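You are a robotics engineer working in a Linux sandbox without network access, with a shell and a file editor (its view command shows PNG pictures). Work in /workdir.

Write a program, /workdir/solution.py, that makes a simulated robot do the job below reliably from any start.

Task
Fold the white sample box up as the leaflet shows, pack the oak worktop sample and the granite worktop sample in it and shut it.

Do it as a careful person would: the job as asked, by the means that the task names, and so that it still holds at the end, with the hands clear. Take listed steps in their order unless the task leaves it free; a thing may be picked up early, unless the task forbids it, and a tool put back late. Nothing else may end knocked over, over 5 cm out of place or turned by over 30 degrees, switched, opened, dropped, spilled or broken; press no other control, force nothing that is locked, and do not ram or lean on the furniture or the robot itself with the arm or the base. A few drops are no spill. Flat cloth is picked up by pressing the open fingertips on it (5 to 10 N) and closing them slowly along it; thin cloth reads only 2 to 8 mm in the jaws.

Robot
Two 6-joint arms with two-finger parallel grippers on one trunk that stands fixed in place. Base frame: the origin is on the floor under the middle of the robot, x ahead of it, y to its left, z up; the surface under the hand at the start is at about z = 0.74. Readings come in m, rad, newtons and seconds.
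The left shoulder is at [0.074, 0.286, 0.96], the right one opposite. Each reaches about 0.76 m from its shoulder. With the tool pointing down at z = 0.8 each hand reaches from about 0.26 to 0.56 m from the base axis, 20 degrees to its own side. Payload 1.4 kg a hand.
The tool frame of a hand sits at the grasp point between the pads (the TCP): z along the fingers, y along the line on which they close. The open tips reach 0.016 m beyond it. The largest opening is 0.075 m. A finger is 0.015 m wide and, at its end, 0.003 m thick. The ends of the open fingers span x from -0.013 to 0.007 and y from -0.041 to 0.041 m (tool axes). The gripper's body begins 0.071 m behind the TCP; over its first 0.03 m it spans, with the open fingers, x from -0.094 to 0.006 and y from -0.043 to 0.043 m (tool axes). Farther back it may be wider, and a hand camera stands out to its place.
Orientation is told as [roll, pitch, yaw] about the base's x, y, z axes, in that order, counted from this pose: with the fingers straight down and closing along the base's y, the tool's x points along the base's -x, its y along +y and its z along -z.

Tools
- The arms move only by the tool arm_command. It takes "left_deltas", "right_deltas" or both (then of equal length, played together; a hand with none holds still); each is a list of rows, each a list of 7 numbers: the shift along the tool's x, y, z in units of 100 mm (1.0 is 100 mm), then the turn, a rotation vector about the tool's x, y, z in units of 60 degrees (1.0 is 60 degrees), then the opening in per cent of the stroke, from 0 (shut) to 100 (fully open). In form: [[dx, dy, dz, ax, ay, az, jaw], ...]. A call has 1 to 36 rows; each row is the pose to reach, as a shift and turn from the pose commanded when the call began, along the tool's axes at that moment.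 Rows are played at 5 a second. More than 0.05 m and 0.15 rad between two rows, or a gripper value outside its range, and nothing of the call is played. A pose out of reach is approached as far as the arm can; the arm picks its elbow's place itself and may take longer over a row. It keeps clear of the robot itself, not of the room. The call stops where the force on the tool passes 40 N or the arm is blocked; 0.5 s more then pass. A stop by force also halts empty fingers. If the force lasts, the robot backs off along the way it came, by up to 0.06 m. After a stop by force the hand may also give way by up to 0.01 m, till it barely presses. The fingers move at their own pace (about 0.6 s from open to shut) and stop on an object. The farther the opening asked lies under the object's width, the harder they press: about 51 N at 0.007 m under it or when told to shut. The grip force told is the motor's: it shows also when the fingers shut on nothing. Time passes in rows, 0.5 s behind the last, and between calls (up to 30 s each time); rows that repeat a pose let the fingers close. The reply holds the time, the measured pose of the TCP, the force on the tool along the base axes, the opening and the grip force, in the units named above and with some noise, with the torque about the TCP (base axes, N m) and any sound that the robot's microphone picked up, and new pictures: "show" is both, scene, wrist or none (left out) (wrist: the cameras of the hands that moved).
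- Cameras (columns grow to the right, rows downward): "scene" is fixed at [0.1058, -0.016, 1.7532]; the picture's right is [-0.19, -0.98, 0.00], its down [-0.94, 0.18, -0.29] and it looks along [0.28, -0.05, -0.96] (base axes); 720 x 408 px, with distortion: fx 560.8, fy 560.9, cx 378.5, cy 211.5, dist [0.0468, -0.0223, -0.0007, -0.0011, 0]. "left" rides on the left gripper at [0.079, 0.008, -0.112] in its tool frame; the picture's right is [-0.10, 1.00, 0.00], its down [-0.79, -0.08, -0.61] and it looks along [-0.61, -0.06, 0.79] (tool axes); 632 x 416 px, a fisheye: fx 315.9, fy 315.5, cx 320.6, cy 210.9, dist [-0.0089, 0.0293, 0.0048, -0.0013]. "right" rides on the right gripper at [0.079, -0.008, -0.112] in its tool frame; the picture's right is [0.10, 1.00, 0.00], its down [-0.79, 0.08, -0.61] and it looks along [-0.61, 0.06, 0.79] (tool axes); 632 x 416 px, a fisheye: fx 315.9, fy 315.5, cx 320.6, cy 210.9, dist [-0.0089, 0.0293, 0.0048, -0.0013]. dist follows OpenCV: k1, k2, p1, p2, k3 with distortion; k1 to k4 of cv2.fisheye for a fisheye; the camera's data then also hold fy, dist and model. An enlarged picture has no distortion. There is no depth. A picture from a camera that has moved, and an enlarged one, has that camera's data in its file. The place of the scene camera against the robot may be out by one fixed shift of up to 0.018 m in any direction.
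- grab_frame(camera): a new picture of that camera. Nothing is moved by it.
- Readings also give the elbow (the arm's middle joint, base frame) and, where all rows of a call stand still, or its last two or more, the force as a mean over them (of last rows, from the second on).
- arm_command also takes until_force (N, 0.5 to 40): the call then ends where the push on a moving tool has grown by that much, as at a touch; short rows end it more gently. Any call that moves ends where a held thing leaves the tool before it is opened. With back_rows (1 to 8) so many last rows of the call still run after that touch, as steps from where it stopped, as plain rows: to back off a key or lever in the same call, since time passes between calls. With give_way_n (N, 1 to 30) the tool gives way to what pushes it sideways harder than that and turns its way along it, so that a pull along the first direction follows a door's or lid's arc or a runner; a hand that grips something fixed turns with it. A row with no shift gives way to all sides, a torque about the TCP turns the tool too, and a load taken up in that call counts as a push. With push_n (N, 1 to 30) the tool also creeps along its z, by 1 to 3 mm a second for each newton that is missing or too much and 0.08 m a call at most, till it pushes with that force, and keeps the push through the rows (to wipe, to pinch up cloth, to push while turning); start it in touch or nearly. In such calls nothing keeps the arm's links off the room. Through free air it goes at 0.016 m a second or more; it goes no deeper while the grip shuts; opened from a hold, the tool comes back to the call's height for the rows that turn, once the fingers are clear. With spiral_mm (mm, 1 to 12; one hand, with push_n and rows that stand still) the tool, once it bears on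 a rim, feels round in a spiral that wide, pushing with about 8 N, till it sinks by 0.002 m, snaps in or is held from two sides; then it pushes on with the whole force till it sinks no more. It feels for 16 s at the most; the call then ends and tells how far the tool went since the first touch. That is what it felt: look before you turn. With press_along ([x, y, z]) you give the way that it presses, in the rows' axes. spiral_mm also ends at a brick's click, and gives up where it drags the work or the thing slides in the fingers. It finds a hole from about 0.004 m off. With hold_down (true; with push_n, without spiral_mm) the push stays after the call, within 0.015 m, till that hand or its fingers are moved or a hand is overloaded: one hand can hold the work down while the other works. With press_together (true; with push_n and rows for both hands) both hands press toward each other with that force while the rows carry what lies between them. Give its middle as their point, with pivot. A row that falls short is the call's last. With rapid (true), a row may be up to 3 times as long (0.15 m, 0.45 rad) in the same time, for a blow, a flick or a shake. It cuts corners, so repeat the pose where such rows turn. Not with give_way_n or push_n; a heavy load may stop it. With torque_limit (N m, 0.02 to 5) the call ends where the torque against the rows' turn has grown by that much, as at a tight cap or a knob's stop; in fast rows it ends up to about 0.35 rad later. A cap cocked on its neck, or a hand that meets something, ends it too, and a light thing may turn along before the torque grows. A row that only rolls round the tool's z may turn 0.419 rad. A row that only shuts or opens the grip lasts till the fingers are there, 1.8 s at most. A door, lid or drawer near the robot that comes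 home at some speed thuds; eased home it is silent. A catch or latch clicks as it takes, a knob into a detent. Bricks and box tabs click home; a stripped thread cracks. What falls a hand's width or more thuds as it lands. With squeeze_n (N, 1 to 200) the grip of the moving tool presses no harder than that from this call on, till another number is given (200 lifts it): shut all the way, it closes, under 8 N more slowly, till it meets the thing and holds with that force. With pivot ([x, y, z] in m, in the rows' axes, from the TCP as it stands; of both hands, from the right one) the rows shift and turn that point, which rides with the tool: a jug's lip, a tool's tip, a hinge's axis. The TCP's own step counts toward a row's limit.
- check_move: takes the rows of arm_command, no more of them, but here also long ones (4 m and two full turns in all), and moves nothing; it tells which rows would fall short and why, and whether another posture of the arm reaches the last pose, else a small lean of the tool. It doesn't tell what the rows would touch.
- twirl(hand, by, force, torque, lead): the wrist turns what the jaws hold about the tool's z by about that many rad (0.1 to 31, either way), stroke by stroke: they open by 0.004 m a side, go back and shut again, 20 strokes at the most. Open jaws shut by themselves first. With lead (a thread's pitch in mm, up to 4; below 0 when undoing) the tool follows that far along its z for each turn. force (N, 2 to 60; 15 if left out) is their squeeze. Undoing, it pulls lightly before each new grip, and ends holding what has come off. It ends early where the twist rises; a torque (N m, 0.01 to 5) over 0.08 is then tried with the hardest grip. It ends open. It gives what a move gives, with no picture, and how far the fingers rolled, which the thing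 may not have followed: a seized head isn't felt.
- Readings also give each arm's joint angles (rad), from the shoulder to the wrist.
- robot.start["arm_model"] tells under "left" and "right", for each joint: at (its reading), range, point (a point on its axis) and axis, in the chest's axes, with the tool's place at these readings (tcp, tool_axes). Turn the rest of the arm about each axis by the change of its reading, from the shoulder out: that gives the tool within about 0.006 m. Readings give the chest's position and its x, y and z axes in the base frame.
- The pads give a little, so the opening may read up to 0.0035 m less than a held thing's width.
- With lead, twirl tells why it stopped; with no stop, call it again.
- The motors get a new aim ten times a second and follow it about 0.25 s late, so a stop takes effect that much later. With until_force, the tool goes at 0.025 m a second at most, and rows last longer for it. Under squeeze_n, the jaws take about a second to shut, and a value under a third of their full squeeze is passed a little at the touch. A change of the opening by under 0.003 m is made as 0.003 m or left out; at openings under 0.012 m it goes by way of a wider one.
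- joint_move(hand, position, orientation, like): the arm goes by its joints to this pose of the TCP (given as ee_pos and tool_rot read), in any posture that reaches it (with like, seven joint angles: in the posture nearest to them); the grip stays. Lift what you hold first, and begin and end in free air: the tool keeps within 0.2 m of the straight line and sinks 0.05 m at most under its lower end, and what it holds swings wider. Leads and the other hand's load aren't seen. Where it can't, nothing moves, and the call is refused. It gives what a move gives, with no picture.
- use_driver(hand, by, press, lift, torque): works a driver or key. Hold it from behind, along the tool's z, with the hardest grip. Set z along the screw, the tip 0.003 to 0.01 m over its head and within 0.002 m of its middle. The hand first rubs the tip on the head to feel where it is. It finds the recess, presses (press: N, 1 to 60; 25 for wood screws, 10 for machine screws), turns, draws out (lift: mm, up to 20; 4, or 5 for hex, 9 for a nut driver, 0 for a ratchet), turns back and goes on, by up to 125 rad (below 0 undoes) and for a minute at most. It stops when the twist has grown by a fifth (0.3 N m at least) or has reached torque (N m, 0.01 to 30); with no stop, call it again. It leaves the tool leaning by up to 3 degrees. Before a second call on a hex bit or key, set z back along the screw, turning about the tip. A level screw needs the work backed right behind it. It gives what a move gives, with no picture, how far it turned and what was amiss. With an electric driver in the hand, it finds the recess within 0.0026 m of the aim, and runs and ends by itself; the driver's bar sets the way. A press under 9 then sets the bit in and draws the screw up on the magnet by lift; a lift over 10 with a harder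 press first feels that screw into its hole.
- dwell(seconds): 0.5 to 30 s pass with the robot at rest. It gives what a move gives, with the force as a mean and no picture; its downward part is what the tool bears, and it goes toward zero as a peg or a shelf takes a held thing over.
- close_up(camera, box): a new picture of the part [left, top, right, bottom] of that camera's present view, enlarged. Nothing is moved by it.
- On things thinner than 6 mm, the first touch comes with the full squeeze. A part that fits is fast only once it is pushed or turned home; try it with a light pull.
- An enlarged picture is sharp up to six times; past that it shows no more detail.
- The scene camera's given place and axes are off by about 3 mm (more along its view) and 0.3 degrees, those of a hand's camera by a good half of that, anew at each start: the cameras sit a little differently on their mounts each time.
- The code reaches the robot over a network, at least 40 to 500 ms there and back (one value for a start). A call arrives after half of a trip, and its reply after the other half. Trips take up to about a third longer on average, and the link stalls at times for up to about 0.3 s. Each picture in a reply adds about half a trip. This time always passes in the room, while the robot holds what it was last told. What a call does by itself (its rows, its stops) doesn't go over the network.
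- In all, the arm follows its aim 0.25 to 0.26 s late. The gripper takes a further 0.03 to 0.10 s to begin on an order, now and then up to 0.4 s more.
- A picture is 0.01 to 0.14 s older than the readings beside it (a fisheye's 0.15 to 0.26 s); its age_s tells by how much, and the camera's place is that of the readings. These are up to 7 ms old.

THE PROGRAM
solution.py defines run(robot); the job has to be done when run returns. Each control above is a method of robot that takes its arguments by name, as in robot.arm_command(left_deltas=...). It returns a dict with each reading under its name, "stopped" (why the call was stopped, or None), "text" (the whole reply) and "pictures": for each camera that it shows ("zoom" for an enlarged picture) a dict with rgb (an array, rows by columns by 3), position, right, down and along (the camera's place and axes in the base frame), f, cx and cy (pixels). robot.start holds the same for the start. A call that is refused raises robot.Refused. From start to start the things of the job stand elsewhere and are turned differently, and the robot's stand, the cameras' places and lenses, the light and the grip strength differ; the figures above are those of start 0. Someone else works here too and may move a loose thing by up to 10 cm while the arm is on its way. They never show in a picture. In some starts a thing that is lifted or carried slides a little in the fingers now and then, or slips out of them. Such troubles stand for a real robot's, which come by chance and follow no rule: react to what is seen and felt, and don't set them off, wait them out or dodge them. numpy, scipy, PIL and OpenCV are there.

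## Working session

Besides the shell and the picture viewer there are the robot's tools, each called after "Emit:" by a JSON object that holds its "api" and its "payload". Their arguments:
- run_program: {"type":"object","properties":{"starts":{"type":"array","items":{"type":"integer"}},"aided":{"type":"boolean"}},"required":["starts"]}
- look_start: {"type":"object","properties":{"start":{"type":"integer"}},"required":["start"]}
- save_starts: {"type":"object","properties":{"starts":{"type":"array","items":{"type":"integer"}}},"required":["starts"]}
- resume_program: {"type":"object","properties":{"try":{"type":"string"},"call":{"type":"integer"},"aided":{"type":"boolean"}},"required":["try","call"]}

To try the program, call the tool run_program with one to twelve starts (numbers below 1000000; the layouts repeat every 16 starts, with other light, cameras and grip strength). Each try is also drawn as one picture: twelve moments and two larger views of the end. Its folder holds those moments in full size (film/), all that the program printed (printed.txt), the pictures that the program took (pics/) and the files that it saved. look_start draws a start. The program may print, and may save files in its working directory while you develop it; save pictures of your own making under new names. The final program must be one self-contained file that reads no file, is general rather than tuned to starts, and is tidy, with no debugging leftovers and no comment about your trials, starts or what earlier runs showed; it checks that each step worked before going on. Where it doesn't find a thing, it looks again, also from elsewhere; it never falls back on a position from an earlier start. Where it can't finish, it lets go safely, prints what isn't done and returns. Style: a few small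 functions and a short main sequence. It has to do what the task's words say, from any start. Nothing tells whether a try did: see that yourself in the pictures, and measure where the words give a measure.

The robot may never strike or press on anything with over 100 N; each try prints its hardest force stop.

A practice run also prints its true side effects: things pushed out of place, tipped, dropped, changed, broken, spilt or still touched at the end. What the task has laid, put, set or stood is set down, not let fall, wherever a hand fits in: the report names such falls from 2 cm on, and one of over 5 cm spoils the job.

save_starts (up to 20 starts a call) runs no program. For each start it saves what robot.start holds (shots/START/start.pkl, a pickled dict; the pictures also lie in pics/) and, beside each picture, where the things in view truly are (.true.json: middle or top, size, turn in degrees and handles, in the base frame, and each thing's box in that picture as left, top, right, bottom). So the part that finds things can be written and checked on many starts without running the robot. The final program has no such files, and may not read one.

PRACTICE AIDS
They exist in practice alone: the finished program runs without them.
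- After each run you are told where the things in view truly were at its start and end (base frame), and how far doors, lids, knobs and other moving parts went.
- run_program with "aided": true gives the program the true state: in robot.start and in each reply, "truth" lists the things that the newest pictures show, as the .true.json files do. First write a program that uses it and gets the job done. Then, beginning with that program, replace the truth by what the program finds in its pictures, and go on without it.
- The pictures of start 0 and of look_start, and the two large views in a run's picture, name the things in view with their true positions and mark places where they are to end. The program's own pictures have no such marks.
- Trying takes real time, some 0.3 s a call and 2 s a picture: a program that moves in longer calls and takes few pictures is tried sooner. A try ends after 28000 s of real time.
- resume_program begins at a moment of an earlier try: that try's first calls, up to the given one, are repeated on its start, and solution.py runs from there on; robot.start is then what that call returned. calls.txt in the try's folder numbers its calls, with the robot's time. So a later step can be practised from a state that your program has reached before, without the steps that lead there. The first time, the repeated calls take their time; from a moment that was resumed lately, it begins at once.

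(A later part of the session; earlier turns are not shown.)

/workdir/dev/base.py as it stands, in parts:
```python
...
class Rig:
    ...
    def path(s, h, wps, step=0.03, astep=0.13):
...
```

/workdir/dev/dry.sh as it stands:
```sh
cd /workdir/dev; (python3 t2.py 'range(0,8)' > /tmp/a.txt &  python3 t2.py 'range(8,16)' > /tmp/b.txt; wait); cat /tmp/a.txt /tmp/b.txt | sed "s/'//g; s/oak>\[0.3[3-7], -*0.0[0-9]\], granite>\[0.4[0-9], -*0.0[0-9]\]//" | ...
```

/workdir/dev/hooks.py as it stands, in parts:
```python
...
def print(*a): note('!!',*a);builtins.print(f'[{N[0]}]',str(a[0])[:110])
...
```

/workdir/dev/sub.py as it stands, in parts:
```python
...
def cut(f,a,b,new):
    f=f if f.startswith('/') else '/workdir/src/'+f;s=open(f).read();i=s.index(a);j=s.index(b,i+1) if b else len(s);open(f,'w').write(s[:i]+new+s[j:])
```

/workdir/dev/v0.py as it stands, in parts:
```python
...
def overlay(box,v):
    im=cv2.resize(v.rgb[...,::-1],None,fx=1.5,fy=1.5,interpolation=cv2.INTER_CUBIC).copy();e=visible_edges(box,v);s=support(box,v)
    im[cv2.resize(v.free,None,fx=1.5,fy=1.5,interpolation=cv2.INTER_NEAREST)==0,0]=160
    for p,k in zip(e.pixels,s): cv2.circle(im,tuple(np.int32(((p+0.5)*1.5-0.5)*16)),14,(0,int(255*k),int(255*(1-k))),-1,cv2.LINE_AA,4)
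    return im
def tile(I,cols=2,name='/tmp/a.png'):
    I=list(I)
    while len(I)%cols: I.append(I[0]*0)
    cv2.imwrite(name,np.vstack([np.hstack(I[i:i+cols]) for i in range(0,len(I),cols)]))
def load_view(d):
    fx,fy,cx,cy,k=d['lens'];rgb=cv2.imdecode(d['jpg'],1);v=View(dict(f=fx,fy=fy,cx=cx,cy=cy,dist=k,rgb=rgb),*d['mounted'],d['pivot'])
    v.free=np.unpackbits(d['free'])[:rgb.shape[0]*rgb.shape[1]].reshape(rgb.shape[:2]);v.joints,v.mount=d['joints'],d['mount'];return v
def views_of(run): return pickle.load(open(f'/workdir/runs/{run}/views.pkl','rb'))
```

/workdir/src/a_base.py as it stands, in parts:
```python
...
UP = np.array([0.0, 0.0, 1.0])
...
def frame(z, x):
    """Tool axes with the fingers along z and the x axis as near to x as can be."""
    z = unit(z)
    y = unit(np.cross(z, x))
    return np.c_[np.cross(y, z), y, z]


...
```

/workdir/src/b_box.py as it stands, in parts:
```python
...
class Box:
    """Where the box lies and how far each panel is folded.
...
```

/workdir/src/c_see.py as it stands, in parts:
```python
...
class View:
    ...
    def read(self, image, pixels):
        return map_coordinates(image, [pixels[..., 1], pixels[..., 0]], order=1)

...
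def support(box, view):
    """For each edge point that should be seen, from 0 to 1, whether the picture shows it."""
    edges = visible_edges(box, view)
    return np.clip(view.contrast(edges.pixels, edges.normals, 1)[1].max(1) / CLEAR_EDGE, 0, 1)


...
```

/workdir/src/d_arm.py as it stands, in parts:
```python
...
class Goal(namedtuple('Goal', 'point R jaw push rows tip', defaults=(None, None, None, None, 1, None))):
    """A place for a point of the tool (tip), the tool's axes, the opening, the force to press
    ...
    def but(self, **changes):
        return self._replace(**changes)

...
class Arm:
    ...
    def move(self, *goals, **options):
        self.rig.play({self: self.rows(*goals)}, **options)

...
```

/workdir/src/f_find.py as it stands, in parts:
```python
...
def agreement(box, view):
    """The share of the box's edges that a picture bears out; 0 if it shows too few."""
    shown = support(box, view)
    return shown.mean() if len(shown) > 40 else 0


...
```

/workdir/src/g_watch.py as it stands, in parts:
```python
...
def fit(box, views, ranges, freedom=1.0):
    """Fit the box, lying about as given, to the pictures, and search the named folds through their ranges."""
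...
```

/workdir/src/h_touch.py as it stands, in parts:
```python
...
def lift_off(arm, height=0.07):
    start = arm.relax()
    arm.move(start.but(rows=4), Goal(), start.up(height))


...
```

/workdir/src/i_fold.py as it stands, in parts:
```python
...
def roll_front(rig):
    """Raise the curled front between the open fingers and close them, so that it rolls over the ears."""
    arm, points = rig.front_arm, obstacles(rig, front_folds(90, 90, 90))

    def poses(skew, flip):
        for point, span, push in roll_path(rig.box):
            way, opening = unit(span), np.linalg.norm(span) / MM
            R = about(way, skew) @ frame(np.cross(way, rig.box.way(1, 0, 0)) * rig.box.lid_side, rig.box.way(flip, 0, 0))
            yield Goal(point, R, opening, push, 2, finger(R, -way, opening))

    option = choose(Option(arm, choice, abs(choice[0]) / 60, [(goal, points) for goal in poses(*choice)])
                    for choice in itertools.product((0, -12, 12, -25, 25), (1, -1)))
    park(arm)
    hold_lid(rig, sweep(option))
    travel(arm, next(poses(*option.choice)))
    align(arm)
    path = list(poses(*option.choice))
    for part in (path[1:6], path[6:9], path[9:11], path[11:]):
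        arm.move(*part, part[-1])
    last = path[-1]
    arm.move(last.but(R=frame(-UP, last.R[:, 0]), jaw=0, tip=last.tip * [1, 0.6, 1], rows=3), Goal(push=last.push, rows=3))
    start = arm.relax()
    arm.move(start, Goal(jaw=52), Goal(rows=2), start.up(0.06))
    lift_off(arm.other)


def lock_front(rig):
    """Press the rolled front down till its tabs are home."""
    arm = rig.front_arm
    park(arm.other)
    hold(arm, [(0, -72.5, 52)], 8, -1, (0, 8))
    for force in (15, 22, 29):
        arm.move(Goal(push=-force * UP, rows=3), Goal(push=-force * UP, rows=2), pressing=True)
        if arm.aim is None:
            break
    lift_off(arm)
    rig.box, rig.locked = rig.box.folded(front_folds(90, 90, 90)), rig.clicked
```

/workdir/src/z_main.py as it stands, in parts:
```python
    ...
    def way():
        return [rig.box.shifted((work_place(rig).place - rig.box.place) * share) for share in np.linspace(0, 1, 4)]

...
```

```bash
cd /workdir && cat src/a_base.py src/d_arm.py src/h_touch.py src/z_main.py
```

```text
"""Fold the sample box up, pack the two worktop samples in it and shut it.

Base-frame lengths are metres and angles of the card are degrees. Places on the box
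are millimetres in its own frame: x across it, away from the robot, y towards the
lid, z up from the table. Jaw openings are millimetres.
"""
import contextlib
import functools
import itertools
import re
from collections import namedtuple

import cv2
import numpy as np
from scipy.ndimage import map_coordinates, maximum_filter1d
from scipy.optimize import least_squares
from scipy.spatial.transform import Rotation

MM = 1e-3
TABLE = 0.74
UP = np.array([0.0, 0.0, 1.0])
DOWN = np.diag([-1.0, 1.0, -1.0])
TCP = np.zeros(3)
TIP = np.array([-3, 0, 16]) * MM
OPEN = 75


class Setback(Exception):
    """An action did not go as meant; it may be tried again after a new look."""


class NoWay(Setback):
    """No pose of the arms was found for an action; nothing has been touched."""


class Unfinished(Exception):
    """A step of the job could not be done."""


# ------------------------------------------------------------------ geometry

def sin(degrees):
    return np.sin(np.radians(degrees))


def cos(degrees):
    return np.cos(np.radians(degrees))


def unit(v):
    return np.asarray(v, float) / np.linalg.norm(v, axis=-1, keepdims=True)


def rotation(vector):
    return Rotation.from_rotvec(vector).as_matrix()


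def about(axis, degrees):
    return rotation(np.asarray(axis, float) * np.radians(degrees))


def rotation_vector(R):
    return Rotation.from_matrix(R).as_rotvec()


def frame(z, x):
    """Tool axes with the fingers along z and the x axis as near to x as can be."""
    z = unit(z)
    y = unit(np.cross(z, x))
    return np.c_[np.cross(y, z), y, z]


# ---------------------------------------------------------------- kinematics

LINKS = np.array([[20, 0, 0], [0, 0, 264], [245, 0, 60], [74, 0, 0], [35, 0, 0]]) * MM
JOINT_AXES = np.eye(3)[[2, 1, 1, 1, 2, 0]]
FLANGE = np.array([[0, 0, 1.0], [0, 1, 0], [-1, 0, 0]])
LOWER = np.array([-2.5, -1.536, -1.536, -1.536, -1.536, -2.059])
UPPER = np.array([2.5, 2.059, 1.483, 1.536, 1.536, 2.059])
STIFFNESS = np.array([80, 80, 80, 10, 10, 10.0])
STICTION = np.array([4, 11, 11, 6, 6, 7]) * 1e-3
Chain = namedtuple('Chain', 'p R points axes')


def shoulder(side):
    return np.array([0.06, 0.3 * side, 0.96])


def forward(side, q):
    """The tool's pose, with a point and the axis of every joint."""
    turns = rotation(JOINT_AXES * q[:, None])
    R, points, axes = turns[0], [shoulder(side)], [UP]
    for link, axis, turn in zip(LINKS, JOINT_AXES[1:], turns[1:]):
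        points.append(points[-1] + R @ link)
        axes.append(R @ axis)
        R = R @ turn
    return Chain(points[-1] + R @ [0.1313, 0, -0.044], R @ FLANGE, np.array(points), np.array(axes))


def inverse(side, p, R):
    """Joint angles for a tool pose, or None if the arm is too short."""
    wrist = p - 0.044 * R[:, 0] - 0.1663 * R[:, 2] - shoulder(side)
    q1 = np.arctan2(wrist[1], wrist[0])
    pitch, q5, q6 = Rotation.from_matrix(rotation(-q1 * UP) @ R @ FLANGE.T).as_euler('YZX')
    pitch += 2 * np.pi * (pitch < -1.5)
    r = np.hypot(*wrist[:2]) - 0.02 - 0.074 * np.cos(pitch)
    z = wrist[2] + 0.074 * np.sin(pitch)
    upper, fore = np.linalg.norm(LINKS[1:3], axis=1)
    bend = (r * r + z * z - upper ** 2 - fore ** 2) / (2 * upper * fore)
    if abs(bend) > 1:
        return None
    q2 = np.arctan2(r, z) - np.arctan2(fore * np.sqrt(1 - bend ** 2), upper + fore * bend)
    q3 = np.arccos(bend) - np.arctan2(0.245, 0.06)
    return np.array([q1, q2, q3, pitch - q2 - q3, q5, q6])


def jacobian(chain, point):
    return np.cross(chain.axes, point - chain.points).T


def joint_room(q):
    """How far a posture is from the joint stops and from a stretched elbow."""
    return -1 if q is None else min((q - LOWER).min(), (UPPER - q).min(), 0.4 * (q[2] + 1.33))


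# The hand as balls and as blocks, in its tool frame.
BALLS = np.array([[-5, 0, 0, 20], [-20, 0, -40, 35], [-15, 0, -100, 45], [-70, 0, -100, 45],
                  [-44, 0, -130, 58], [-44, 0, -190, 45], [79, 0, -115, 32], [30, 0, -120, 30]]) * MM
PALM = np.array([[-94, -43, -101, 6, 43, -71], [-85, -62, -145, 0, 62, -101],
                 [55, -24, -145, 103, 24, -100], [-80, -38, -240, -8, 38, -145]]) * MM
HAND = np.vstack([PALM, np.array([[-15, -43, -25, 7, 43, 16], [-45, -60, -71, 7, 60, -25]]) * MM])


def corners(blocks):
    return np.array([c for b in blocks for c in itertools.product(*b.reshape(2, 3).T)])


PALM_CORNERS = corners(PALM)


def balls(chain):
    """Hand, wrist and forearm as rows of centre and radius."""
    hand = np.c_[BALLS[:, :3] @ chain.R.T + chain.p, BALLS[:, 3]]
    forearm = np.c_[np.linspace(chain.points[3], chain.points[2], 6), np.full(6, 0.042)]
    return np.vstack([hand, forearm, np.r_[chain.points[4] + 0.06 * chain.axes[4], 0.04]])


def apart(A, B):
    return (np.linalg.norm(A[:, None, :3] - B[:, :3], axis=2) - A[:, None, 3] - B[:, 3]).min()


# ------------------------------------------------------------------ the arms

class Goal(namedtuple('Goal', 'point R jaw push rows tip', defaults=(None, None, None, None, 1, None))):
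    """A place for a point of the tool (tip), the tool's axes, the opening, the force to press
    with and the least number of rows. What is left out stays as it was, but a push ends."""

    @property
    def tcp(self):
        return self.point - self.R @ self.tip

    def but(self, **changes):
        return self._replace(**changes)

    def moved(self, shift):
        return self.but(point=self.point + shift)

    def up(self, height):
        return self.moved(UP * height)

    def back(self, distance):
        return self.moved(-self.R[:, 2] * distance)


Command = namedtuple('Command', 'p R jaw')


def tool_axes(angles):
    return Rotation.from_euler('xyz', angles).as_matrix() @ DOWN


class Arm:
    """One arm, with the corrections that make its readings agree with its camera."""

    def __init__(self, rig, name):
        self.rig, self.name, self.side = rig, name, 1 if name == 'left' else -1
        self.calibration = np.zeros(18)     # joint offsets, shift and turn of the base, and of the camera
        self.fix = np.zeros(6)              # shift and turn that hold near the present pose
        self.sense = np.zeros(6)            # the way each joint last moved
        self.command = Command(*self.reading(), OPEN)
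        self.aim = None

    @property
    def other(self):
        return next(arm for arm in self.rig.arms if arm is not self)

    def reading(self):
        return np.array(self.rig.last[self.name + '_ee_pos']), tool_axes(self.rig.last[self.name + '_tool_rot'])

    def opening(self):
        return self.rig.last[self.name + '_opening'] / MM

    def joints(self):
        q = inverse(self.side, *self.reading())
        if q is None:
            a, s = self.rig.last[self.name + '_joint angles'], self.side
            q = np.array([-s * a[0], a[1], a[3] - np.pi / 2, a[4], s * (a[5] - np.pi / 2), -s * a[6]])
        return q

    def chain(self, q=None):
        return true_chain(self.side, self.calibration, self.joints() if q is None else q)

    def pose(self, tip=TCP):
        chain = self.chain()
        R = rotation(self.fix[3:]) @ chain.R
        return chain.p + self.fix[:3] + R @ tip, R

    def posture(self, p, R):
        """The joint readings at which the tool truly has this pose, or None."""
        base, level = shoulder(self.side), rotation(-self.calibration[9:12])
        q = inverse(self.side, base + level @ (p - self.fix[:3] - self.calibration[6:9] - base),
                    level @ rotation(-self.fix[3:]) @ R)
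        return q - self.calibration[:6] if q is not None and joint_room(q - self.calibration[:6]) > 0 else None

    def strength(self, goal):
        """About the hardest that the tool can press down at a goal."""
        q = self.posture(goal.tcp, goal.R)
        if q is None:
            return 0
        J = jacobian(self.chain(q), goal.tcp)
        return 0.185 / np.linalg.norm(J / STIFFNESS @ J[2])

    def give(self, goal, q):
        """How far the soft joints must be sent past a posture for the tool to press as a goal says."""
        chain = forward(self.side, q)
        give = goal.push @ jacobian(chain, chain.p + chain.R @ goal.tip) / STIFFNESS
        return give * min(1, 0.185 / (1e-9 + np.linalg.norm(forward(self.side, q + give).p - chain.p)))

    def command_for(self, goal, previous):
        """The pose to ask for so that the tool gets to a goal in spite of friction and load, and its posture."""
        q = self.posture(goal.tcp, goal.R)
        if q is None:
            raise Setback('a pose is out of reach')
        self.sense = np.where(abs(q - previous) > 3e-4, np.clip((q - previous) / 0.002, -1, 1), self.sense)
        return Command(*forward(self.side, q + STICTION * self.sense + self.give(goal, q))[:2], goal.jaw), q

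    def rows(self, *goals):
        start = self.aim or Goal(*self.pose(), self.command.jaw, np.zeros(3), 1, TCP)
        rows, q = [], self.joints()
        for goal in goals:
            kept = start.but(push=np.zeros(3))
            goal = Goal(*(old if new is None else new for old, new in zip(kept, goal)))
            turn = rotation_vector(goal.R @ start.R.T)
            count = int(np.ceil(max(goal.rows, np.linalg.norm(goal.point - start.point) / 0.02,
                                    np.linalg.norm(turn) / 0.1, np.linalg.norm(goal.push - start.push) / 5) - 1e-6))
            for share in np.arange(1, count + 1) / count:
                between = Goal(*(a + (b - a) * share for a, b in zip(start, goal)))
                command, q = self.command_for(between.but(R=rotation(turn * share) @ start.R), q)
                rows.append(command)
            start = goal
        self.aim = start
        return rows

    def move(self, *goals, **options):
        self.rig.play({self: self.rows(*goals)}, **options)

    def relax(self):
        """Take the place that the hand has got to as its aim; returns a goal that ends its push."""
        push = self.aim.push if self.aim else np.zeros(3)
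        self.aim = Goal(*self.pose(), self.command.jaw, push, 1, TCP)
        return self.aim.but(push=None, jaw=None, rows=3)

    def swing(self, q):
        """Go to a posture by the joints."""
        p, R = forward(self.side, q)[:2]
        like = [-self.side * q[0], q[1], 0, q[2] + np.pi / 2, q[3], self.side * q[4] + np.pi / 2, -self.side * q[5]]
        self.rig.call('joint_move', hand=self.name, position=p.tolist(), like=[float(a) for a in like],
                      orientation=Rotation.from_matrix(R @ DOWN).as_euler('xyz').tolist())
        self.command = Command(p, R, self.command.jaw)

    def outline(self):
        """Clouds of points whose hulls cover the fingers and the rest of the hand."""
        p, R = self.pose()
        fingers = [(FINGER + [0, self.opening() * MM / 2, 0]) * [1, s, 1] for s in (1, -1)]
        return [points @ R.T + p for points in fingers + [corners(block[None]) for block in PALM]]

    def camera(self, picture):
        """Place and axes of the camera in the tool frame, as the robot tells them."""
        p, R = self.reading()
        return R.T @ (picture['position'] - p), R.T @ np.c_[picture['right'], picture['down'], picture['along']]

    def look(self):
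        picture = self.rig.call('grab_frame', camera=self.name)['pictures'][self.name]
        self.fix = np.zeros(6)
        mount = self.camera(picture)
        eye, axes, pivot = true_camera(self.side, self.calibration, self.joints(), mount)
        view = View(picture, eye, axes, pivot, self.outline()[:3] + self.other.outline())
        view.joints, view.mount = self.joints(), mount
        return view


def true_chain(side, calibration, q):
    chain, base, tilt = forward(side, q + calibration[:6]), shoulder(side), rotation(calibration[9:12])
    points = (np.vstack([chain.p, chain.points]) - base) @ tilt.T + base + calibration[6:9]
    return Chain(points[0], tilt @ chain.R, points[1:], chain.axes @ tilt.T)


def true_camera(side, calibration, q, mount):
    p, R = true_chain(side, calibration, q)[:2]
    return p + R @ (mount[0] + calibration[12:15]), R @ rotation(calibration[15:]) @ mount[1], p


def short_steps(start, rows):
    """Rows (a command for each arm) cut up so that none is too long for the robot."""
    steps = []
    for row in rows:
        turns = [rotation_vector(b.R @ a.R.T) for a, b in zip(start, row)]
        count = int(np.ceil(max(1, *(np.linalg.norm(b.p - a.p) / 0.048 for a, b in zip(start, row)),
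                                *(np.linalg.norm(turn) / 0.145 for turn in turns))))
        steps += [[Command(a.p + (b.p - a.p) * share, rotation(turn * share) @ a.R, b.jaw)
                   for a, b, turn in zip(start, row, turns)] for share in np.arange(1, count + 1) / count]
        start = row
    return steps


def delta(start, to):
    shift, turn = start.R.T @ (to.p - start.p) * 10, rotation_vector(start.R.T @ to.R) * 3 / np.pi
    return [*shift.tolist(), *turn.tolist(), float(np.clip(100 * to.jaw / OPEN, 0, 100))]


class Rig:
    """The robot, and what is known of the things on the table."""

    def __init__(self, robot):
        self.robot, self.last = robot, robot.start
        self.arms = Arm(self, 'left'), Arm(self, 'right')
        self.box = None
        self.samples = {}
        self.table_edge, self.leaflet = 0.1, (0.52, -0.5, 0.5)
        self.bare = np.zeros(PLAN.shape[:2], bool)
        self.clicked = self.locked = False

    @property
    def lid_arm(self):
        return self.arms[self.box.lid_side < 0]

    @property
    def front_arm(self):
        return self.lid_arm.other

    def call(self, tool, **arguments):
        try:
            reply = getattr(self.robot, tool)(**arguments)
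        except self.robot.Refused as refusal:
            raise Setback(f'refused: {refusal}') from None
        if 'left_ee_pos' in reply:
            self.last = reply
        self.clicked |= bool(re.search(r'heard.*click', reply['text']))
        return reply

    def play(self, paths, pressing=False, carrying=False, **options):
        """Play the arms' rows together. A stop is a setback unless the hand is meant to press hard."""
        todo = [[paths[arm][min(i, len(paths[arm]) - 1)] if arm in paths else arm.command for arm in self.arms]
                for i in range(max(map(len, paths.values())))]
        moving, slips = list(paths), 0
        while todo:
            rows = short_steps([arm.command for arm in self.arms], todo)
            now, todo = rows[:36], rows[36:]
            deltas = {arm.name + '_deltas': [delta(arm.command, row[k]) for row in now]
                      for k, arm in enumerate(self.arms) if arm in moving}
            reply = self.call('arm_command', show='none', **deltas, **options)
            stop, short = reply['stopped'] or '', 'out of reach' in reply['text']
            for arm, command in zip(self.arms, now[-1]):
                halted = stop or short and arm in moving
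                arm.command = Command(*arm.reading(), command.jaw) if halted else command
            if 'left the tool' in stop and not carrying and slips < 4:
                todo = rows[max(0, int(re.search(r'row (\d+)', stop)[1]) - 2):]
                moving, slips, options = self.arms, slips + 1, {}
            elif stop or short:
                for arm in self.arms if stop else moving:
                    arm.aim = None
                if pressing:
                    return
                raise Setback(stop or 'a pose is out of reach')


# ---------------------------------------------------- holding and gripping card

def leading(R, way):
    """The point of the shut fingertips that comes first when they move this way."""
    return TIP + np.clip(8 * R.T @ way, -1, 1) * [8, 3, 0] * MM


def finger(R, way, opening):
    """The tip of the finger that lies this way from the other."""
    return TIP + [0, np.sign(R[:, 1] @ way) * opening / 2 * MM, 0]


def touch_down(goal, force):
    """Goals that bring the tool gently down on a place and press there."""
    return goal.up(8 * MM), Goal(), goal.up(-5 * MM).but(rows=3), Goal(), goal.but(push=-UP * force, rows=3)


def hold(arm, spots, force, away, leans=(15, 25, 35, 0), busy=None, steady=False):
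    """Press the box down at one of the spots with the shut fingers, the hand leaning away along its y."""
    rig, points = arm.rig, obstacles(arm.rig)

    def pose(spot, lean, heading, spin):
        way = about(UP, heading) @ rig.box.way(0, away, 0)
        R = frame(-UP * cos(lean) - way * sin(lean), way) @ about(UP, spin)
        return Goal(rig.box.at(*spot), R, 0, tip=leading(R, -UP))

    def options():
        for choice in itertools.product(spots, leans, (0, -30, 30, -60, 60), (0, 90, 180, 270)):
            goal, (spot, lean, heading, _) = pose(*choice), choice
            cost = spots.index(spot) / 20 + abs(lean - leans[0]) / 150 + abs(heading) / 300
            cost += max(0, 1.5 * force - arm.strength(goal)) / 10
            yield Option(arm, choice, cost, [(goal.up(0.07), points), (goal, points)])

    choice = choose(options(), body(arm.other) if busy is None else busy).choice
    travel(arm, pose(*choice).up(0.07))
    align(arm, steady)
    goal = pose(*choice)
    arm.move(*touch_down(goal, min(force, 0.65 * arm.strength(goal))))


def lift_off(arm, height=0.07):
    start = arm.relax()
    arm.move(start.but(rows=4), Goal(), start.up(height))


def grip_goal(box, name, spot, into, skew, flip):
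    """The pose that grips a panel at a spot, the fingers pointing into it, but for a skew."""
    point, R = box.on(name, *spot)
    way = about(UP, skew) @ [*into, 0]
    return Goal(point, frame(R @ way, R @ np.cross(way, UP) * flip), tip=TCP)


def grip_options(arm, shapes, name, spots, into, skews=(0, -15, 15, -30, 30), cost=lambda skew, flip: abs(skew) / 60):
    """Ways to grip a panel and to keep hold of it while the box goes through these shapes."""
    clouds = [obstacles(arm.rig, box=shape) for shape in shapes]
    for spot, skew, flip in itertools.product(spots, skews, (1, -1)):
        choice = name, spot, into, skew, flip
        stations = [(grip_goal(shape, *choice), points) for shape, points in zip(shapes, clouds)]
        ends = [(goal.back(0.045), points) for goal, points in (stations[0], stations[-1])]
        yield Option(arm, choice, cost(skew, flip) + spots.index(spot) / 20, ends + stations)


def take(option, angles, jaw, steady=False):
    """Grip the card as planned, bringing it to these angles; returns the grip's pose as a function of the folds."""
    arm = option.arm

    def pose(angles):
        return grip_goal(arm.rig.box.folded(angles), *option.choice)

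    def astride():
        return pose(angles).but(point=(pose(angles).point + pose({}).point) / 2, jaw=jaw)

    start = astride().back(0.045)
    travel(arm, start.up(0.04) if start.R[2, 2] > -0.8 else start)
    align(arm, steady)
    arm.move(astride().back(0.045), astride().but(rows=3), Goal(), pose(angles).but(jaw=0, rows=3), Goal(rows=3))
    if arm.opening() < 1:
        raise Setback('the fingers missed the card')
    return pose


def letting_go(goal, jaw=32):
    """Goals that open the fingers and draw them off the card."""
    return Goal(jaw=jaw), Goal(rows=2), goal.back(0.048)


def let_go(rig):
    """After a setback: end all pushes, open the fingers and draw the hands back."""
    for arm in rig.arms:
        if parked(arm):
            continue
        start = arm.relax()
        for goals in ((start, Goal(jaw=OPEN * (arm.opening() > 1)), Goal(rows=3)),
                      (start.back(0.04).up(0.01),), (start.back(0.04).up(0.06),)):
            with contextlib.suppress(Setback):
                arm.move(*goals, squeeze_n=200)


# ------------------------------------------------------------------- the job

def ensure(rig, what, done, action, check, tries=4):
    """Repeat an action till a look shows that it has worked."""
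    for _ in range(tries):
        if done():
            return
        try:
            action()
        except Setback as setback:
            print(f'{what}: {setback}; looking again')
            let_go(rig)
        check()
    if not done():
        raise Unfinished(f'could not {what}')


def slide_box(rig):
    """Grip a standing side and slide the box to the work place."""
    def way():
        return [rig.box.shifted((work_place(rig).place - rig.box.place) * share) for share in np.linspace(0, 1, 4)]

    sides = [(name, PANELS[name].outward[0]) for name in ('near side', 'far side') if rig.box.angles[name] > 70]
    option = choose(option for (name, s), arm in itertools.product(sides, rig.arms)
                    for option in grip_options(arm, way(), name, [(122 * s, y) for y in (30, 0, 50, -30)], (-s, 0)))
    park(option.arm.other)
    take(option, {}, 38)
    path = [grip_goal(shape, *option.choice).but(rows=4) for shape in way()[1:]]
    option.arm.move(*path, Goal(rows=2), *letting_go(path[-1]))


def tidy_up(rig):
    """Clear the samples out of the way and bring the box to the work place, once it can be gripped."""
    def placed():
        x, y, yaw = rig.box.place - work_place(rig).place
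        return np.hypot(x, y) < 0.014 and abs(yaw) < 4.5

    if max(rig.box.angles['near side'], rig.box.angles['far side']) < 74:
        return
    for name in list(rig.samples):
        ensure(rig, f'move the {name} sample aside', lambda: packed(rig, name) or not in_the_way(rig, rig.samples[name]),
               lambda: carry_sample(rig, name, side_spots), lambda: find_samples(rig, [name]))
    ensure(rig, 'slide the box within reach', placed, lambda: slide_box(rig), lambda: inspect(rig, {}))


def fold(rig, what, action, least, ranges, expected=None, tries=4):
    """Repeat an action till the folds have their least angles; ranges tell what the folds may come to."""
    def prepared_action():
        tidy_up(rig)
        action()

    ensure(rig, what, lambda: all(rig.box.angles[name] >= angle for name, angle in least.items()),
           prepared_action, lambda: inspect(rig, ranges, expected), tries)


def fold_up(rig, name):
    """Lever a panel till it nearly stands, then give it up to two strokes more to stand better."""
    least = CREASES[name.split()[-1]].least
    strokes = functools.partial(fold, rig, f'fold the {name} up', lambda: lever(rig, name), ranges={name: (0, 110)})
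    strokes({name: least - 6}, tries=10)
    with contextlib.suppress(Unfinished):
        strokes({name: least}, tries=2)


def fold_sides(rig):
    """Begin with the side that is easier to reach where the box happens to lie."""
    def trouble(where):
        try:
            return plan_stroke(rig, f'{where} side', 0).cost - rig.box.angles[f'{where} side']
        except NoWay:
            return np.inf

    def stand_up(name):
        try:
            press_side(rig, name)
        except NoWay:
            lever(rig, name)

    for where in sorted(('near', 'far'), key=trouble):
        side, ears = f'{where} side', (f'{where} front ear', f'{where} back ear')
        fold_up(rig, side)
        fold(rig, f'stand the {side} upright', lambda: stand_up(side), {side: 84},
             {side: (30, 100), **dict.fromkeys(ears, (-36, 4))}, {side: 88, **dict.fromkeys(ears, -16)}, tries=7)


def fold_ears(rig, end):
    for name in (f'near {end} ear', f'far {end} ear'):
        fold(rig, f'fold the {name} in', lambda: fold_ear(rig, name), {name: 78}, {name: (-30, 110)}, {name: 87})


def fold_front(rig):
    ranges = {'front': (0, 96), 'top': (0, 110), 'inner': (-6, 112)}
    fold(rig, 'raise the front wall', lambda: crease_front(rig), {'front': 33, 'top': 33}, ranges, front_folds(45, 47, 0))
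    fold(rig, 'roll the front wall over', lambda: roll_front(rig), {'front': 84, 'inner': 70}, ranges,
         front_folds(90, 80, 98))
    ensure(rig, 'lock the front wall', lambda: rig.locked, lambda: lock_front(rig), lambda: inspect(rig, {}))


def fold_box(rig):
    fold_sides(rig)
    fold_ears(rig, 'front')
    fold_front(rig)
    fold_ears(rig, 'back')
    for name in ('near wing', 'far wing', 'flap'):
        fold_up(rig, name)
    ranges = {'back': (0, 70), 'lid': (-4, 30)}
    fold(rig, 'lift the lid', lambda: loosen_lid(rig), {'back': 14}, ranges, {'back': 19})
    fold(rig, 'raise the back wall', lambda: raise_back(rig), {'back': 28}, ranges, {'back': 35})


def pack_samples(rig):
    def look_again(name):
        inspect(rig, {})
        find_samples(rig, [name])

    def carry(name):
        tidy_up(rig)
        carry_sample(rig, name, box_spots)

    for name in ('oak', 'granite'):
        ensure(rig, f'pack the {name} sample', lambda: packed(rig, name), lambda: carry(name), lambda: look_again(name), 6)


def shut_box(rig):
    fold(rig, 'shut the lid', lambda: shut_lid(rig), {'back': 82, 'lid': 85},
         {'back': (10, 94), 'lid': (0, 100), 'flap': (0, 100)}, {'back': 88, 'lid': 94, 'flap': 86})


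def run(robot):
    rig = Rig(robot)
    try:
        survey(rig)
        find_samples(rig, ('oak', 'granite'))
        fold_box(rig)
        pack_samples(rig)
        shut_box(rig)
        print('The box is folded, packed and shut.')
    except (Unfinished, Setback) as trouble:
        print(f'Not finished: {trouble}.')
        let_go(rig)
    with contextlib.suppress(Setback):
        park(*rig.arms)
```

```bash
cd /workdir && cat src/g_watch.py src/j_lid.py; tail -30 runs/100_start8/dbg.txt | cut -c1-200
```

```text
# ---------------------------------------------------------- watching the box

def fit(box, views, ranges, freedom=1.0):
    """Fit the box, lying about as given, to the pictures, and search the named folds through their ranges."""
    fullest = max(views, key=lambda view: len(support(box, view)))
    for view in views:
        view.correct(np.zeros(6))
    box = box.shifted(slide(box, fullest))
    if ranges:
        box = unfold(refine(box, views, freedom=freedom, reaches=(5, 3))[0], views, ranges)
    loose = [(name, 6 if name in ranges else 3) for name in NAMES[1:]
             if name in ranges or max(box.angles[name], box.angles[PANELS[name].parent]) > 3]
    return refine(box, views, loose, freedom)[0]


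def align(arm, steady=False):
    """Take up from a look how the hand truly stands to the box.

    Steady keeps the box's reckoned place, by which the other hand is working.
    """
    rig, view = arm.rig, arm.look()
    if len(support(rig.box, view)) <= 40:
        return
    seen = fit(rig.box, [view], {}, 0.2)
    if agreement(seen, view) < 0.55 or steady and np.linalg.norm(seen.centre - rig.box.centre) > 0.012:
        raise Setback('the box is not as it was')
    rig.box = rig.box if steady else seen
    back = about(UP, rig.box.place[2] - seen.place[2])
    p = back @ (view.pivot + view.error[:3] - seen.centre) + rig.box.centre
    arm.fix = np.r_[p - view.pivot, rotation_vector(back @ rotation(view.error[3:]))]


def best_fit(guesses, views, ranges):
    """The guess that fits the pictures best, fitted, or None if the first picture bears out none."""
    fits = []
    for guess in guesses:
        if len(support(guess, views[0])) > 40:
            box = fit(guess, views, ranges)
            if agreement(box, views[0]) > 0.65:
                fits.append((evidence(box, views), box))
    return max(fits, key=lambda pair: pair[0])[1] if fits else None


def search(rig, ranges, shapes):
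    """Look for the box all over the table."""
    for (x, y), arm in itertools.product(LOOKOUTS[:3], rig.arms):
        park(arm.other)
        view = face(arm, np.array([x, y, TABLE]), 0.45)
        yaws = rig.box.place[2] + np.arange(-45, 46, 3)
        box = best_fit([guess for shape in shapes for guess in locate(shape, view, yaws)[:2]], [view], ranges)
        if box:
            return box
    raise Unfinished('the box was lost from sight')


def inspect(rig, ranges, expected=None):
    """Measure the box's place and the named folds with both cameras."""
    shapes = [rig.box, rig.box.folded(expected)] if expected else [rig.box]
    chosen = np.isin(SURFACE_PANEL, [NAMES.index(name) for name in ranges or ['floor']])
    spot = (2 * shapes[-1].surface()[chosen].mean(0) + rig.box.centre) / 3
    arm = min(rig.arms, key=lambda arm: parked(arm) - 0.1 * arm.side * np.sign(spot[1]))
    park(arm.other)
    views = [face(arm, spot, 0.32), arm.other.look()]
    rig.box = best_fit(shapes, views, ranges) or search(rig, ranges, shapes)


# ------------------------------------------------------------------- the lid

def lift_lid(rig, busy_floor, goal=60):
    """Lift the flat lid by a wing, far enough for the fingers to get under it afterwards."""
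    arm, rest = rig.lid_arm, 0.6 * (goal - 22)
    shapes = [rig.box.folded({'back': angle}) for angle in (*np.linspace(0, goal, 5), rest)]
    option = choose(option for name, s in (('near wing', -1), ('far wing', 1)) for option in grip_options(
        arm, shapes, name, [(113 * s, 238)], (-s, 0), [skew * s for skew in (35, 50, 20, 60)],
        lambda skew, flip: abs(abs(skew) - 40) / 100))
    busy_floor(sweep(option))
    pose = take(option, {}, 34)
    there = [pose({'back': angle}).but(push=rig.box.way(0, -sin(angle), cos(angle)))
             for angle in np.linspace(0, goal, 9)[1:]]
    back = [pose({'back': angle}) for angle in np.linspace(goal, rest, 5)[1:]]
    arm.move(*there, there[-1].but(push=1.3 * there[-1].push, rows=3), *back, *letting_go(back[-1], 30))


def hold_floor(rig, busy):
    park(rig.lid_arm)
    hold(rig.front_arm, [(0, 10, 3), (0, -10, 3)], 14, -1, (45, 38, 52), busy)


def loosen_lid(rig):
    lift_lid(rig, lambda busy: hold_floor(rig, busy))
    lift_off(rig.front_arm)


def push_goal(box, back, lid, heading, spin, gap=0):
    """The pose in which the shut fingertips push the lid from behind, or wait a gap short of it."""
    point, axes = box.folded({'back': back, 'lid': lid}).on('lid', 0, 247.7, -1.4 - gap)
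    lean, way = np.interp(back + lid, (40, 90, 180), (72, 62, 30)), box.way(sin(heading), -cos(heading), 0)
    R = frame(way * sin(lean) - UP * cos(lean), box.way(-cos(heading), -sin(heading), 0)) @ about(UP, spin * box.lid_side)
    return Goal(point, R, 0, 2 * axes[:, 2] * (gap == 0), 3, leading(R, axes[:, 2]))


def plan_push(rig, path):
    clouds = [obstacles(rig, {'back': back, 'lid': lid}) for back, lid in path]
    return choose(Option(rig.lid_arm, choice, abs(choice[0] - 20) / 100,
                         [(push_goal(rig.box, *folds, *choice), points) for folds, points in zip(path, clouds)])
                  for choice in itertools.product((20, 0, 35), (0, 90, 180, 270)))


def push_lid(rig, option, path, steady=False):
    """Push the lid through pairs of angles of the back and the lid."""
    arm = option.arm
    travel(arm, push_goal(rig.box, *path[0], *option.choice, 15).moved(rig.box.way(0, 0.06, 0)))
    align(arm, steady)
    goals = [push_goal(rig.box, *folds, *option.choice) for folds in path[1:]]
    arm.move(push_goal(rig.box, *path[0], *option.choice, 15), *goals, goals[-1].but(rows=2))


def raise_back(rig):
    """Push the back wall upright against the ears, and ease it off again."""
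    path = [(rig.box.angles['back'], rig.box.angles['lid']), (50, 0), (70, 0), (91, 8)]
    option = plan_push(rig, path)
    hold_floor(rig, sweep(option))
    push_lid(rig, option, path)
    clear = push_goal(rig.box, 36, 0, *option.choice, 10)
    option.arm.move(push_goal(rig.box, 70, 0, *option.choice).but(push=None), clear,
                    clear.moved(rig.box.way(0, 0.05, 0)))
    lift_off(rig.front_arm)


def fork_goal(arm, lid, force=0, reach=60, rise=0, opening=None):
    """The pose with one fingertip on the lid and the other behind the back wall, which it keeps upright."""
    box = arm.rig.box
    point, axes = box.folded({'back': 90, 'lid': lid}).on('lid', 0, 125.7 + reach, -1.4)
    span = point - box.at(0, 78.6, 38 + rise)
    opening = min(OPEN, opening or np.linalg.norm(span) / MM)
    across = box.way(1, 0, 0) * np.sign(box.way(1, 0, 0) @ arm.aim.R[:, 0])
    z = np.cross(across, span)
    R = frame(-np.sign(z[2]) * z, across)
    return Goal(point, R, opening, 2.5 * axes[:, 2] - box.way(0, force, 0), 4, finger(R, span, opening))


def shut_lid(rig):
    """Bring the lid down with one hand while the other steers its flap in behind the front, then press it home."""
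    pusher, guide, angles = rig.lid_arm, rig.front_arm, rig.box.angles
    lid = min(angles['lid'], 42)
    path = [(angles['back'], angles['lid'])] + [(back, lid) for back in (50, 70, 90) if back > angles['back']]
    path += [(90, (lid + 42) / 2), (90, 42)]
    option = plan_push(rig, path)
    park(pusher)
    hold(guide, [(0, -75, 52)], 10, -1, (50,), sweep(option))
    push_lid(rig, option, path, steady=True)
    pusher.move(fork_goal(pusher, 50, 0, 100, 30, 20), fork_goal(pusher, 56, 0, 60, 20, OPEN),
                fork_goal(pusher, 56, opening=OPEN), fork_goal(pusher, 56))
    box = rig.box

    def flap(angle, gap=0):
        return box.folded({'back': 90, 'lid': 56, 'flap': angle}).on('flap', 0, 298.7, -1.4 - gap)[0]

    near = flap(angles['flap'], 12)
    guide.move(Goal(box.at(0, -78, 54), rows=3, tip=TIP), Goal(box.at(0, -115, 70)),
               Goal(near - box.way(0, 0.03, 0)), Goal(near))
    stages = [(56, flap(angles['flap']), 0), (56, flap(min(angles['flap'] + 20, 85)), 1.5), (56, flap(90), 3),
              (56, flap(104), 4), (64, box.at(0, -54, 80), 4), (71, box.at(0, -56, 67), 4),
              (78, box.at(0, -58, 59), 4), (80, box.at(0, -76, 60), 0)]
    for part in (stages[:4], stages[4:5], stages[5:6], stages[6:7], stages[7:]):
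        rig.play({pusher: pusher.rows(*(fork_goal(pusher, lid, force) for lid, _, force in part)),
                  guide: guide.rows(*(Goal(point, push=box.way(0, force, 0), rows=4) for _, point, force in part))})
    guide.move(Goal(box.at(0, -110, 75)), Goal(box.at(0, -90, 100)), Goal(box.at(0, -50, 88)),
               Goal(box.at(0, -50, 72), rows=3), Goal(box.at(0, -52, 52), push=-4 * UP, rows=6),
               Goal(push=-12 * UP, rows=4))
    start = pusher.relax()
    pusher.move(start.moved(box.way(0, 5, 10) * MM).but(jaw=OPEN), start.up(0.06))
    start = guide.relax()
    guide.move(start.but(rows=6), start.up(0.01).but(rows=6), start.up(0.08))


[232]    go r [ -3.5 -75.1  22.9] aim [ -0.  -78.   24.4] F [2.1 0.4 3.1] o 15.8
[233]    peek  err [2.7 3.6] 0.4 top=79.8 inner=86.8 front=89.2 nfe=89.6 ffe=89.5 ns=88.7 fs=88.6
[233] j 0 F 4 {'squeeze_n': 12} 8.0
[234]    go r [ -3.3 -74.9  23.4] aim [ -0.  -78.   24.4] F [-1.  -2.2  1.7] o 14.7
[235]    peek  err [2.7 3.6] 0.4 top=77.0 inner=90.8
[235] j 0 F 4 {'squeeze_n': 20} 16.2
[236]    go r [ -3.3 -74.9  23.6] aim [ -0.  -78.   24.4] F [-0.8 -2.4  2.7] o 13.4
[237]    peek  err [2.7 3.6] 0.4 top=72.8 inner=96.8
[237] j 0 F 4 {'squeeze_n': 30} 25.7
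[238]    go r [ -3.5 -76.2  21.7] aim [ -0.  -78.   24.4] F [-2.8 -3.1 12.3] o 12.0
[239]    peek  err [2.7 3.6] 0.4 top=70.5 inner=101.7
[239] j 0 F 14 {'squeeze_n': 30} 26.9
[240]    go r [ -3.6 -76.9  21.2] aim [ -0.  -78.   24.4] F [-3.2 -4.3 18.5] o 11.2
[241]    peek  err [2.7 3.6] 0.4 top=69.2 inner=104.8
[241] j 0 F 22 {'squeeze_n': 30} 25.9
[242]    go r [ -3.6 -77.   21.1] aim [ -0.  -78.   24.4] F [-3.2 -3.8 18. ] o 11.2
[243]    peek  err [2.7 3.6] 0.4 
[243] j 0 F 22 {'squeeze_n': 12} 11.9
[244]    go r [  0.4 -76.3  15.2] aim [ -0.  -78.   24.4] F [ 0.1 -1.8  2.4] o 11.8
[245]    peek  err [2.7 3.6] 0.4 inner=108.5
[245] j 12 F 10 {'squeeze_n': 200} 0.8
[246]    go r [  1.2 -74.5  15.6] aim [ -0.  -78.   24.4] F [-0.6 -1.2 -1.8] o 14.8
[247]    peek  err [2.7 3.6] 0.4 
[247] j 16 F 4 {} 0.7
[248]    go r [  4.2 -73.1  19.2] aim [ -0.  -78.   24.4] F [-0.  -1.5 -2.2] o 23.9
[249]    peek  err [2.7 3.6] 0.4 
[249] j 24 F 2 {} 0.0
[249] real 20
```

```bash
cd /workdir && grep -nE "^\[(2[3-7][0-9]|4[0-9][0-9])\]" runs/097_start3/dbg.txt | cut -c1-210 | head -50; cat dev/v0.py | head -50
```

```text
23:[238] see front=45/45 top=44/45 inner=1/1 moved [ 1.6 -3.7  0.1] err [-4.4 -2.3] -0.3 0.89 0.77
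24:[244]  align roll_front r [-3.9  1.4 -0.1] [-0.1  0.3 -0.5  0.  -0.5  0.1] err [-8.3 -1. ] -0.2
25:[255] see front=88/90 top=58/78* inner=97/101* ffe=83/90* moved [ 4.3 -0.2 -0.1] err [-4.  -1.2] -0.2 0.93 0.71
26:[259] ['heard: click, click']
27:[265] see top=90/80* inner=90/98* ffe=84/90* moved [ 1.9  1.3 -0.1] err [-4.9 -0.3] -0.3 0.92 0.70
44:[402] see top=90/81* inner=91/98* flap=39/45* ffe=81/90* moved [-0.2  0.4 -0.1] err [-5.6 -0.8] -0.3 0.89 0.85
45:[409] see top=90/81* inner=91/98* flap=53/56 ffe=80/90* moved [-0.4  0.6 -0.1] err [-5.7  0.3] -0.3 0.89 0.85
46:[415]  align take l [0. 0. 0.] [0. 0. 0. 0. 0. 0.] err [-8.8 -2.7] 0.0
47:[415] !! lift the lid: the box is not as it was; looking again
48:[425] see top=90/81* inner=91/98* back=-2/0 lid=2/-0 ffe=80/90* moved [ 4.2  2.2 -0.3] err [-4.5 -0.5] -0.3 0.89 0.83
49:[431]  align take l [0. 0. 0.] [0. 0. 0. 0. 0. 0.] err [-7.9 -2.3] 0.2
50:[431] !! lift the lid: the box is not as it was; looking again
51:[441] see top=90/81* inner=91/98* back=-2/0 lid=2/-0 ffe=81/90* moved [ 3.6  1.9 -0.2] err [-4.3  0.6] -0.1 0.89 0.83
52:[447]  align take l [0. 0. 0.] [0. 0. 0. 0. 0. 0.] err [-7.6 -1.5] 0.4
53:[447] !! lift the lid: the box is not as it was; looking again
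54:[457] see top=90/81* inner=91/98* back=-2/0 lid=2/-0 ffe=81/90* moved [ 3.8  1.4 -0.3] err [-3.9 -0.1] 0.0 0.89 0.82
55:[463]  align take l [0. 0. 0.] [0. 0. 0. 0. 0. 0.] err [-7.4 -1.3] 0.4
56:[463] !! lift the lid: the box is not as it was; looking again
57:[473] see top=90/81* inner=91/98* back=-2/0 lid=2/-0 ffe=81/90* moved [ 3.2  2.  -0.3] err [-4.1  0.7] 0.1 0.89 0.82
58:[473] !! END could not lift the lid
59:[473]     ~~~~^^^^^
75:[473] real 845
import pickle,numpy as np,sys,time,glob
for f in sorted(glob.glob('/workdir/src/[a-z]_*.py')): exec(compile(open(f).read(),f,'exec'))
np.set_printoptions(precision=1, suppress=True, linewidth=200)
OLD=dict(ls='near side',rs='far side',lfe='near front ear',rfe='far front ear',lbe='near back ear',rbe='far back ear',lw='near wing',rw='far wing')
def overlay(box,v):
    im=cv2.resize(v.rgb[...,::-1],None,fx=1.5,fy=1.5,interpolation=cv2.INTER_CUBIC).copy();e=visible_edges(box,v);s=support(box,v)
    im[cv2.resize(v.free,None,fx=1.5,fy=1.5,interpolation=cv2.INTER_NEAREST)==0,0]=160
    for p,k in zip(e.pixels,s): cv2.circle(im,tuple(np.int32(((p+0.5)*1.5-0.5)*16)),14,(0,int(255*k),int(255*(1-k))),-1,cv2.LINE_AA,4)
    return im
def tile(I,cols=2,name='/tmp/a.png'):
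    I=list(I)
    while len(I)%cols: I.append(I[0]*0)
    cv2.imwrite(name,np.vstack([np.hstack(I[i:i+cols]) for i in range(0,len(I),cols)]))
def load_view(d):
    fx,fy,cx,cy,k=d['lens'];rgb=cv2.imdecode(d['jpg'],1);v=View(dict(f=fx,fy=fy,cx=cx,cy=cy,dist=k,rgb=rgb),*d['mounted'],d['pivot'])
    v.free=np.unpackbits(d['free'])[:rgb.shape[0]*rgb.shape[1]].reshape(rgb.shape[:2]);v.joints,v.mount=d['joints'],d['mount'];return v
def views_of(run): return pickle.load(open(f'/workdir/runs/{run}/views.pkl','rb'))
```

```bash
cd /workdir && cat > /tmp/p.py <<'E'
import sys;sys.path.insert(0,'/workdir/dev')
from sub import *
cut('i_fold.py','    last = path[-1]\n    arm.move(last.but(R=frame','def lock_front','''    last = path[-1]
    upright = last.but(R=frame(-UP, last.R[:, 0]), jaw=0, tip=last.tip * [1, 0.6, 1], rows=3)
    arm.move(upright, Goal(push=last.push, rows=3))
    for jaw, force in ((0, 14), (12, 10), (0, 12), (12, 8), (16, 3), (24, 1)):
        arm.move(Goal(jaw=jaw, push=rig.box.way(0, 2, -force), rows=3), Goal(push=rig.box.way(0, 2, -force), rows=2))
    lift_off(arm)
    lift_off(arm.other)


''')
E
cat dev/sub.py; python /tmp/p.py; sed -n '/^def roll_front/,/^def lock/p' src/i_fold.py | tail -16
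cat > /tmp/v.py <<'E'
exec(open('/workdir/dev/v0.py').read())
V=[d for d in views_of('097_start3') if d['n'] in(415,431)]
I=[]
for d in V:
    v=load_view(d);b=Box(*d['box'][0],d['box'][1]);print(len(support(b,v)),agreement(b,v));I.append(overlay(b,v))
    s=fit(b,[v],{},0.2);print(agreement(s,v),v.error);I.append(overlay(s,v))
tile(I[:2])
E
python /tmp/v.py
```

```text
def sub(f,a,b,n=1):
    f=f if f.startswith('/') else '/workdir/src/'+f;s=open(f).read(); assert s.count(a)>=1,(f,a); open(f,'w').write(s.replace(a,b) if n==0 else s.replace(a,b,n))
def cut(f,a,b,new):
    f=f if f.startswith('/') else '/workdir/src/'+f;s=open(f).read();i=s.index(a);j=s.index(b,i+1) if b else len(s);open(f,'w').write(s[:i]+new+s[j:])
    hold_lid(rig, sweep(option))
    travel(arm, next(poses(*option.choice)))
    align(arm)
    path = list(poses(*option.choice))
    for part in (path[1:6], path[6:9], path[9:11], path[11:]):
        arm.move(*part, part[-1])
    last = path[-1]
    upright = last.but(R=frame(-UP, last.R[:, 0]), jaw=0, tip=last.tip * [1, 0.6, 1], rows=3)
    arm.move(upright, Goal(push=last.push, rows=3))
    for jaw, force in ((0, 14), (12, 10), (0, 12), (12, 8), (16, 3), (24, 1)):
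        arm.move(Goal(jaw=jaw, push=rig.box.way(0, 2, -force), rows=3), Goal(push=rig.box.way(0, 2, -force), rows=2))
    lift_off(arm)
    lift_off(arm.other)


def lock_front(rig):
319 0.3875064860641466
0.5330645944568069 [-0.  0.  0. -0. -0. -0.]
313 0.3948620646802765
0.5338292602808853 [-0.  0.  0. -0. -0.  0.]
```

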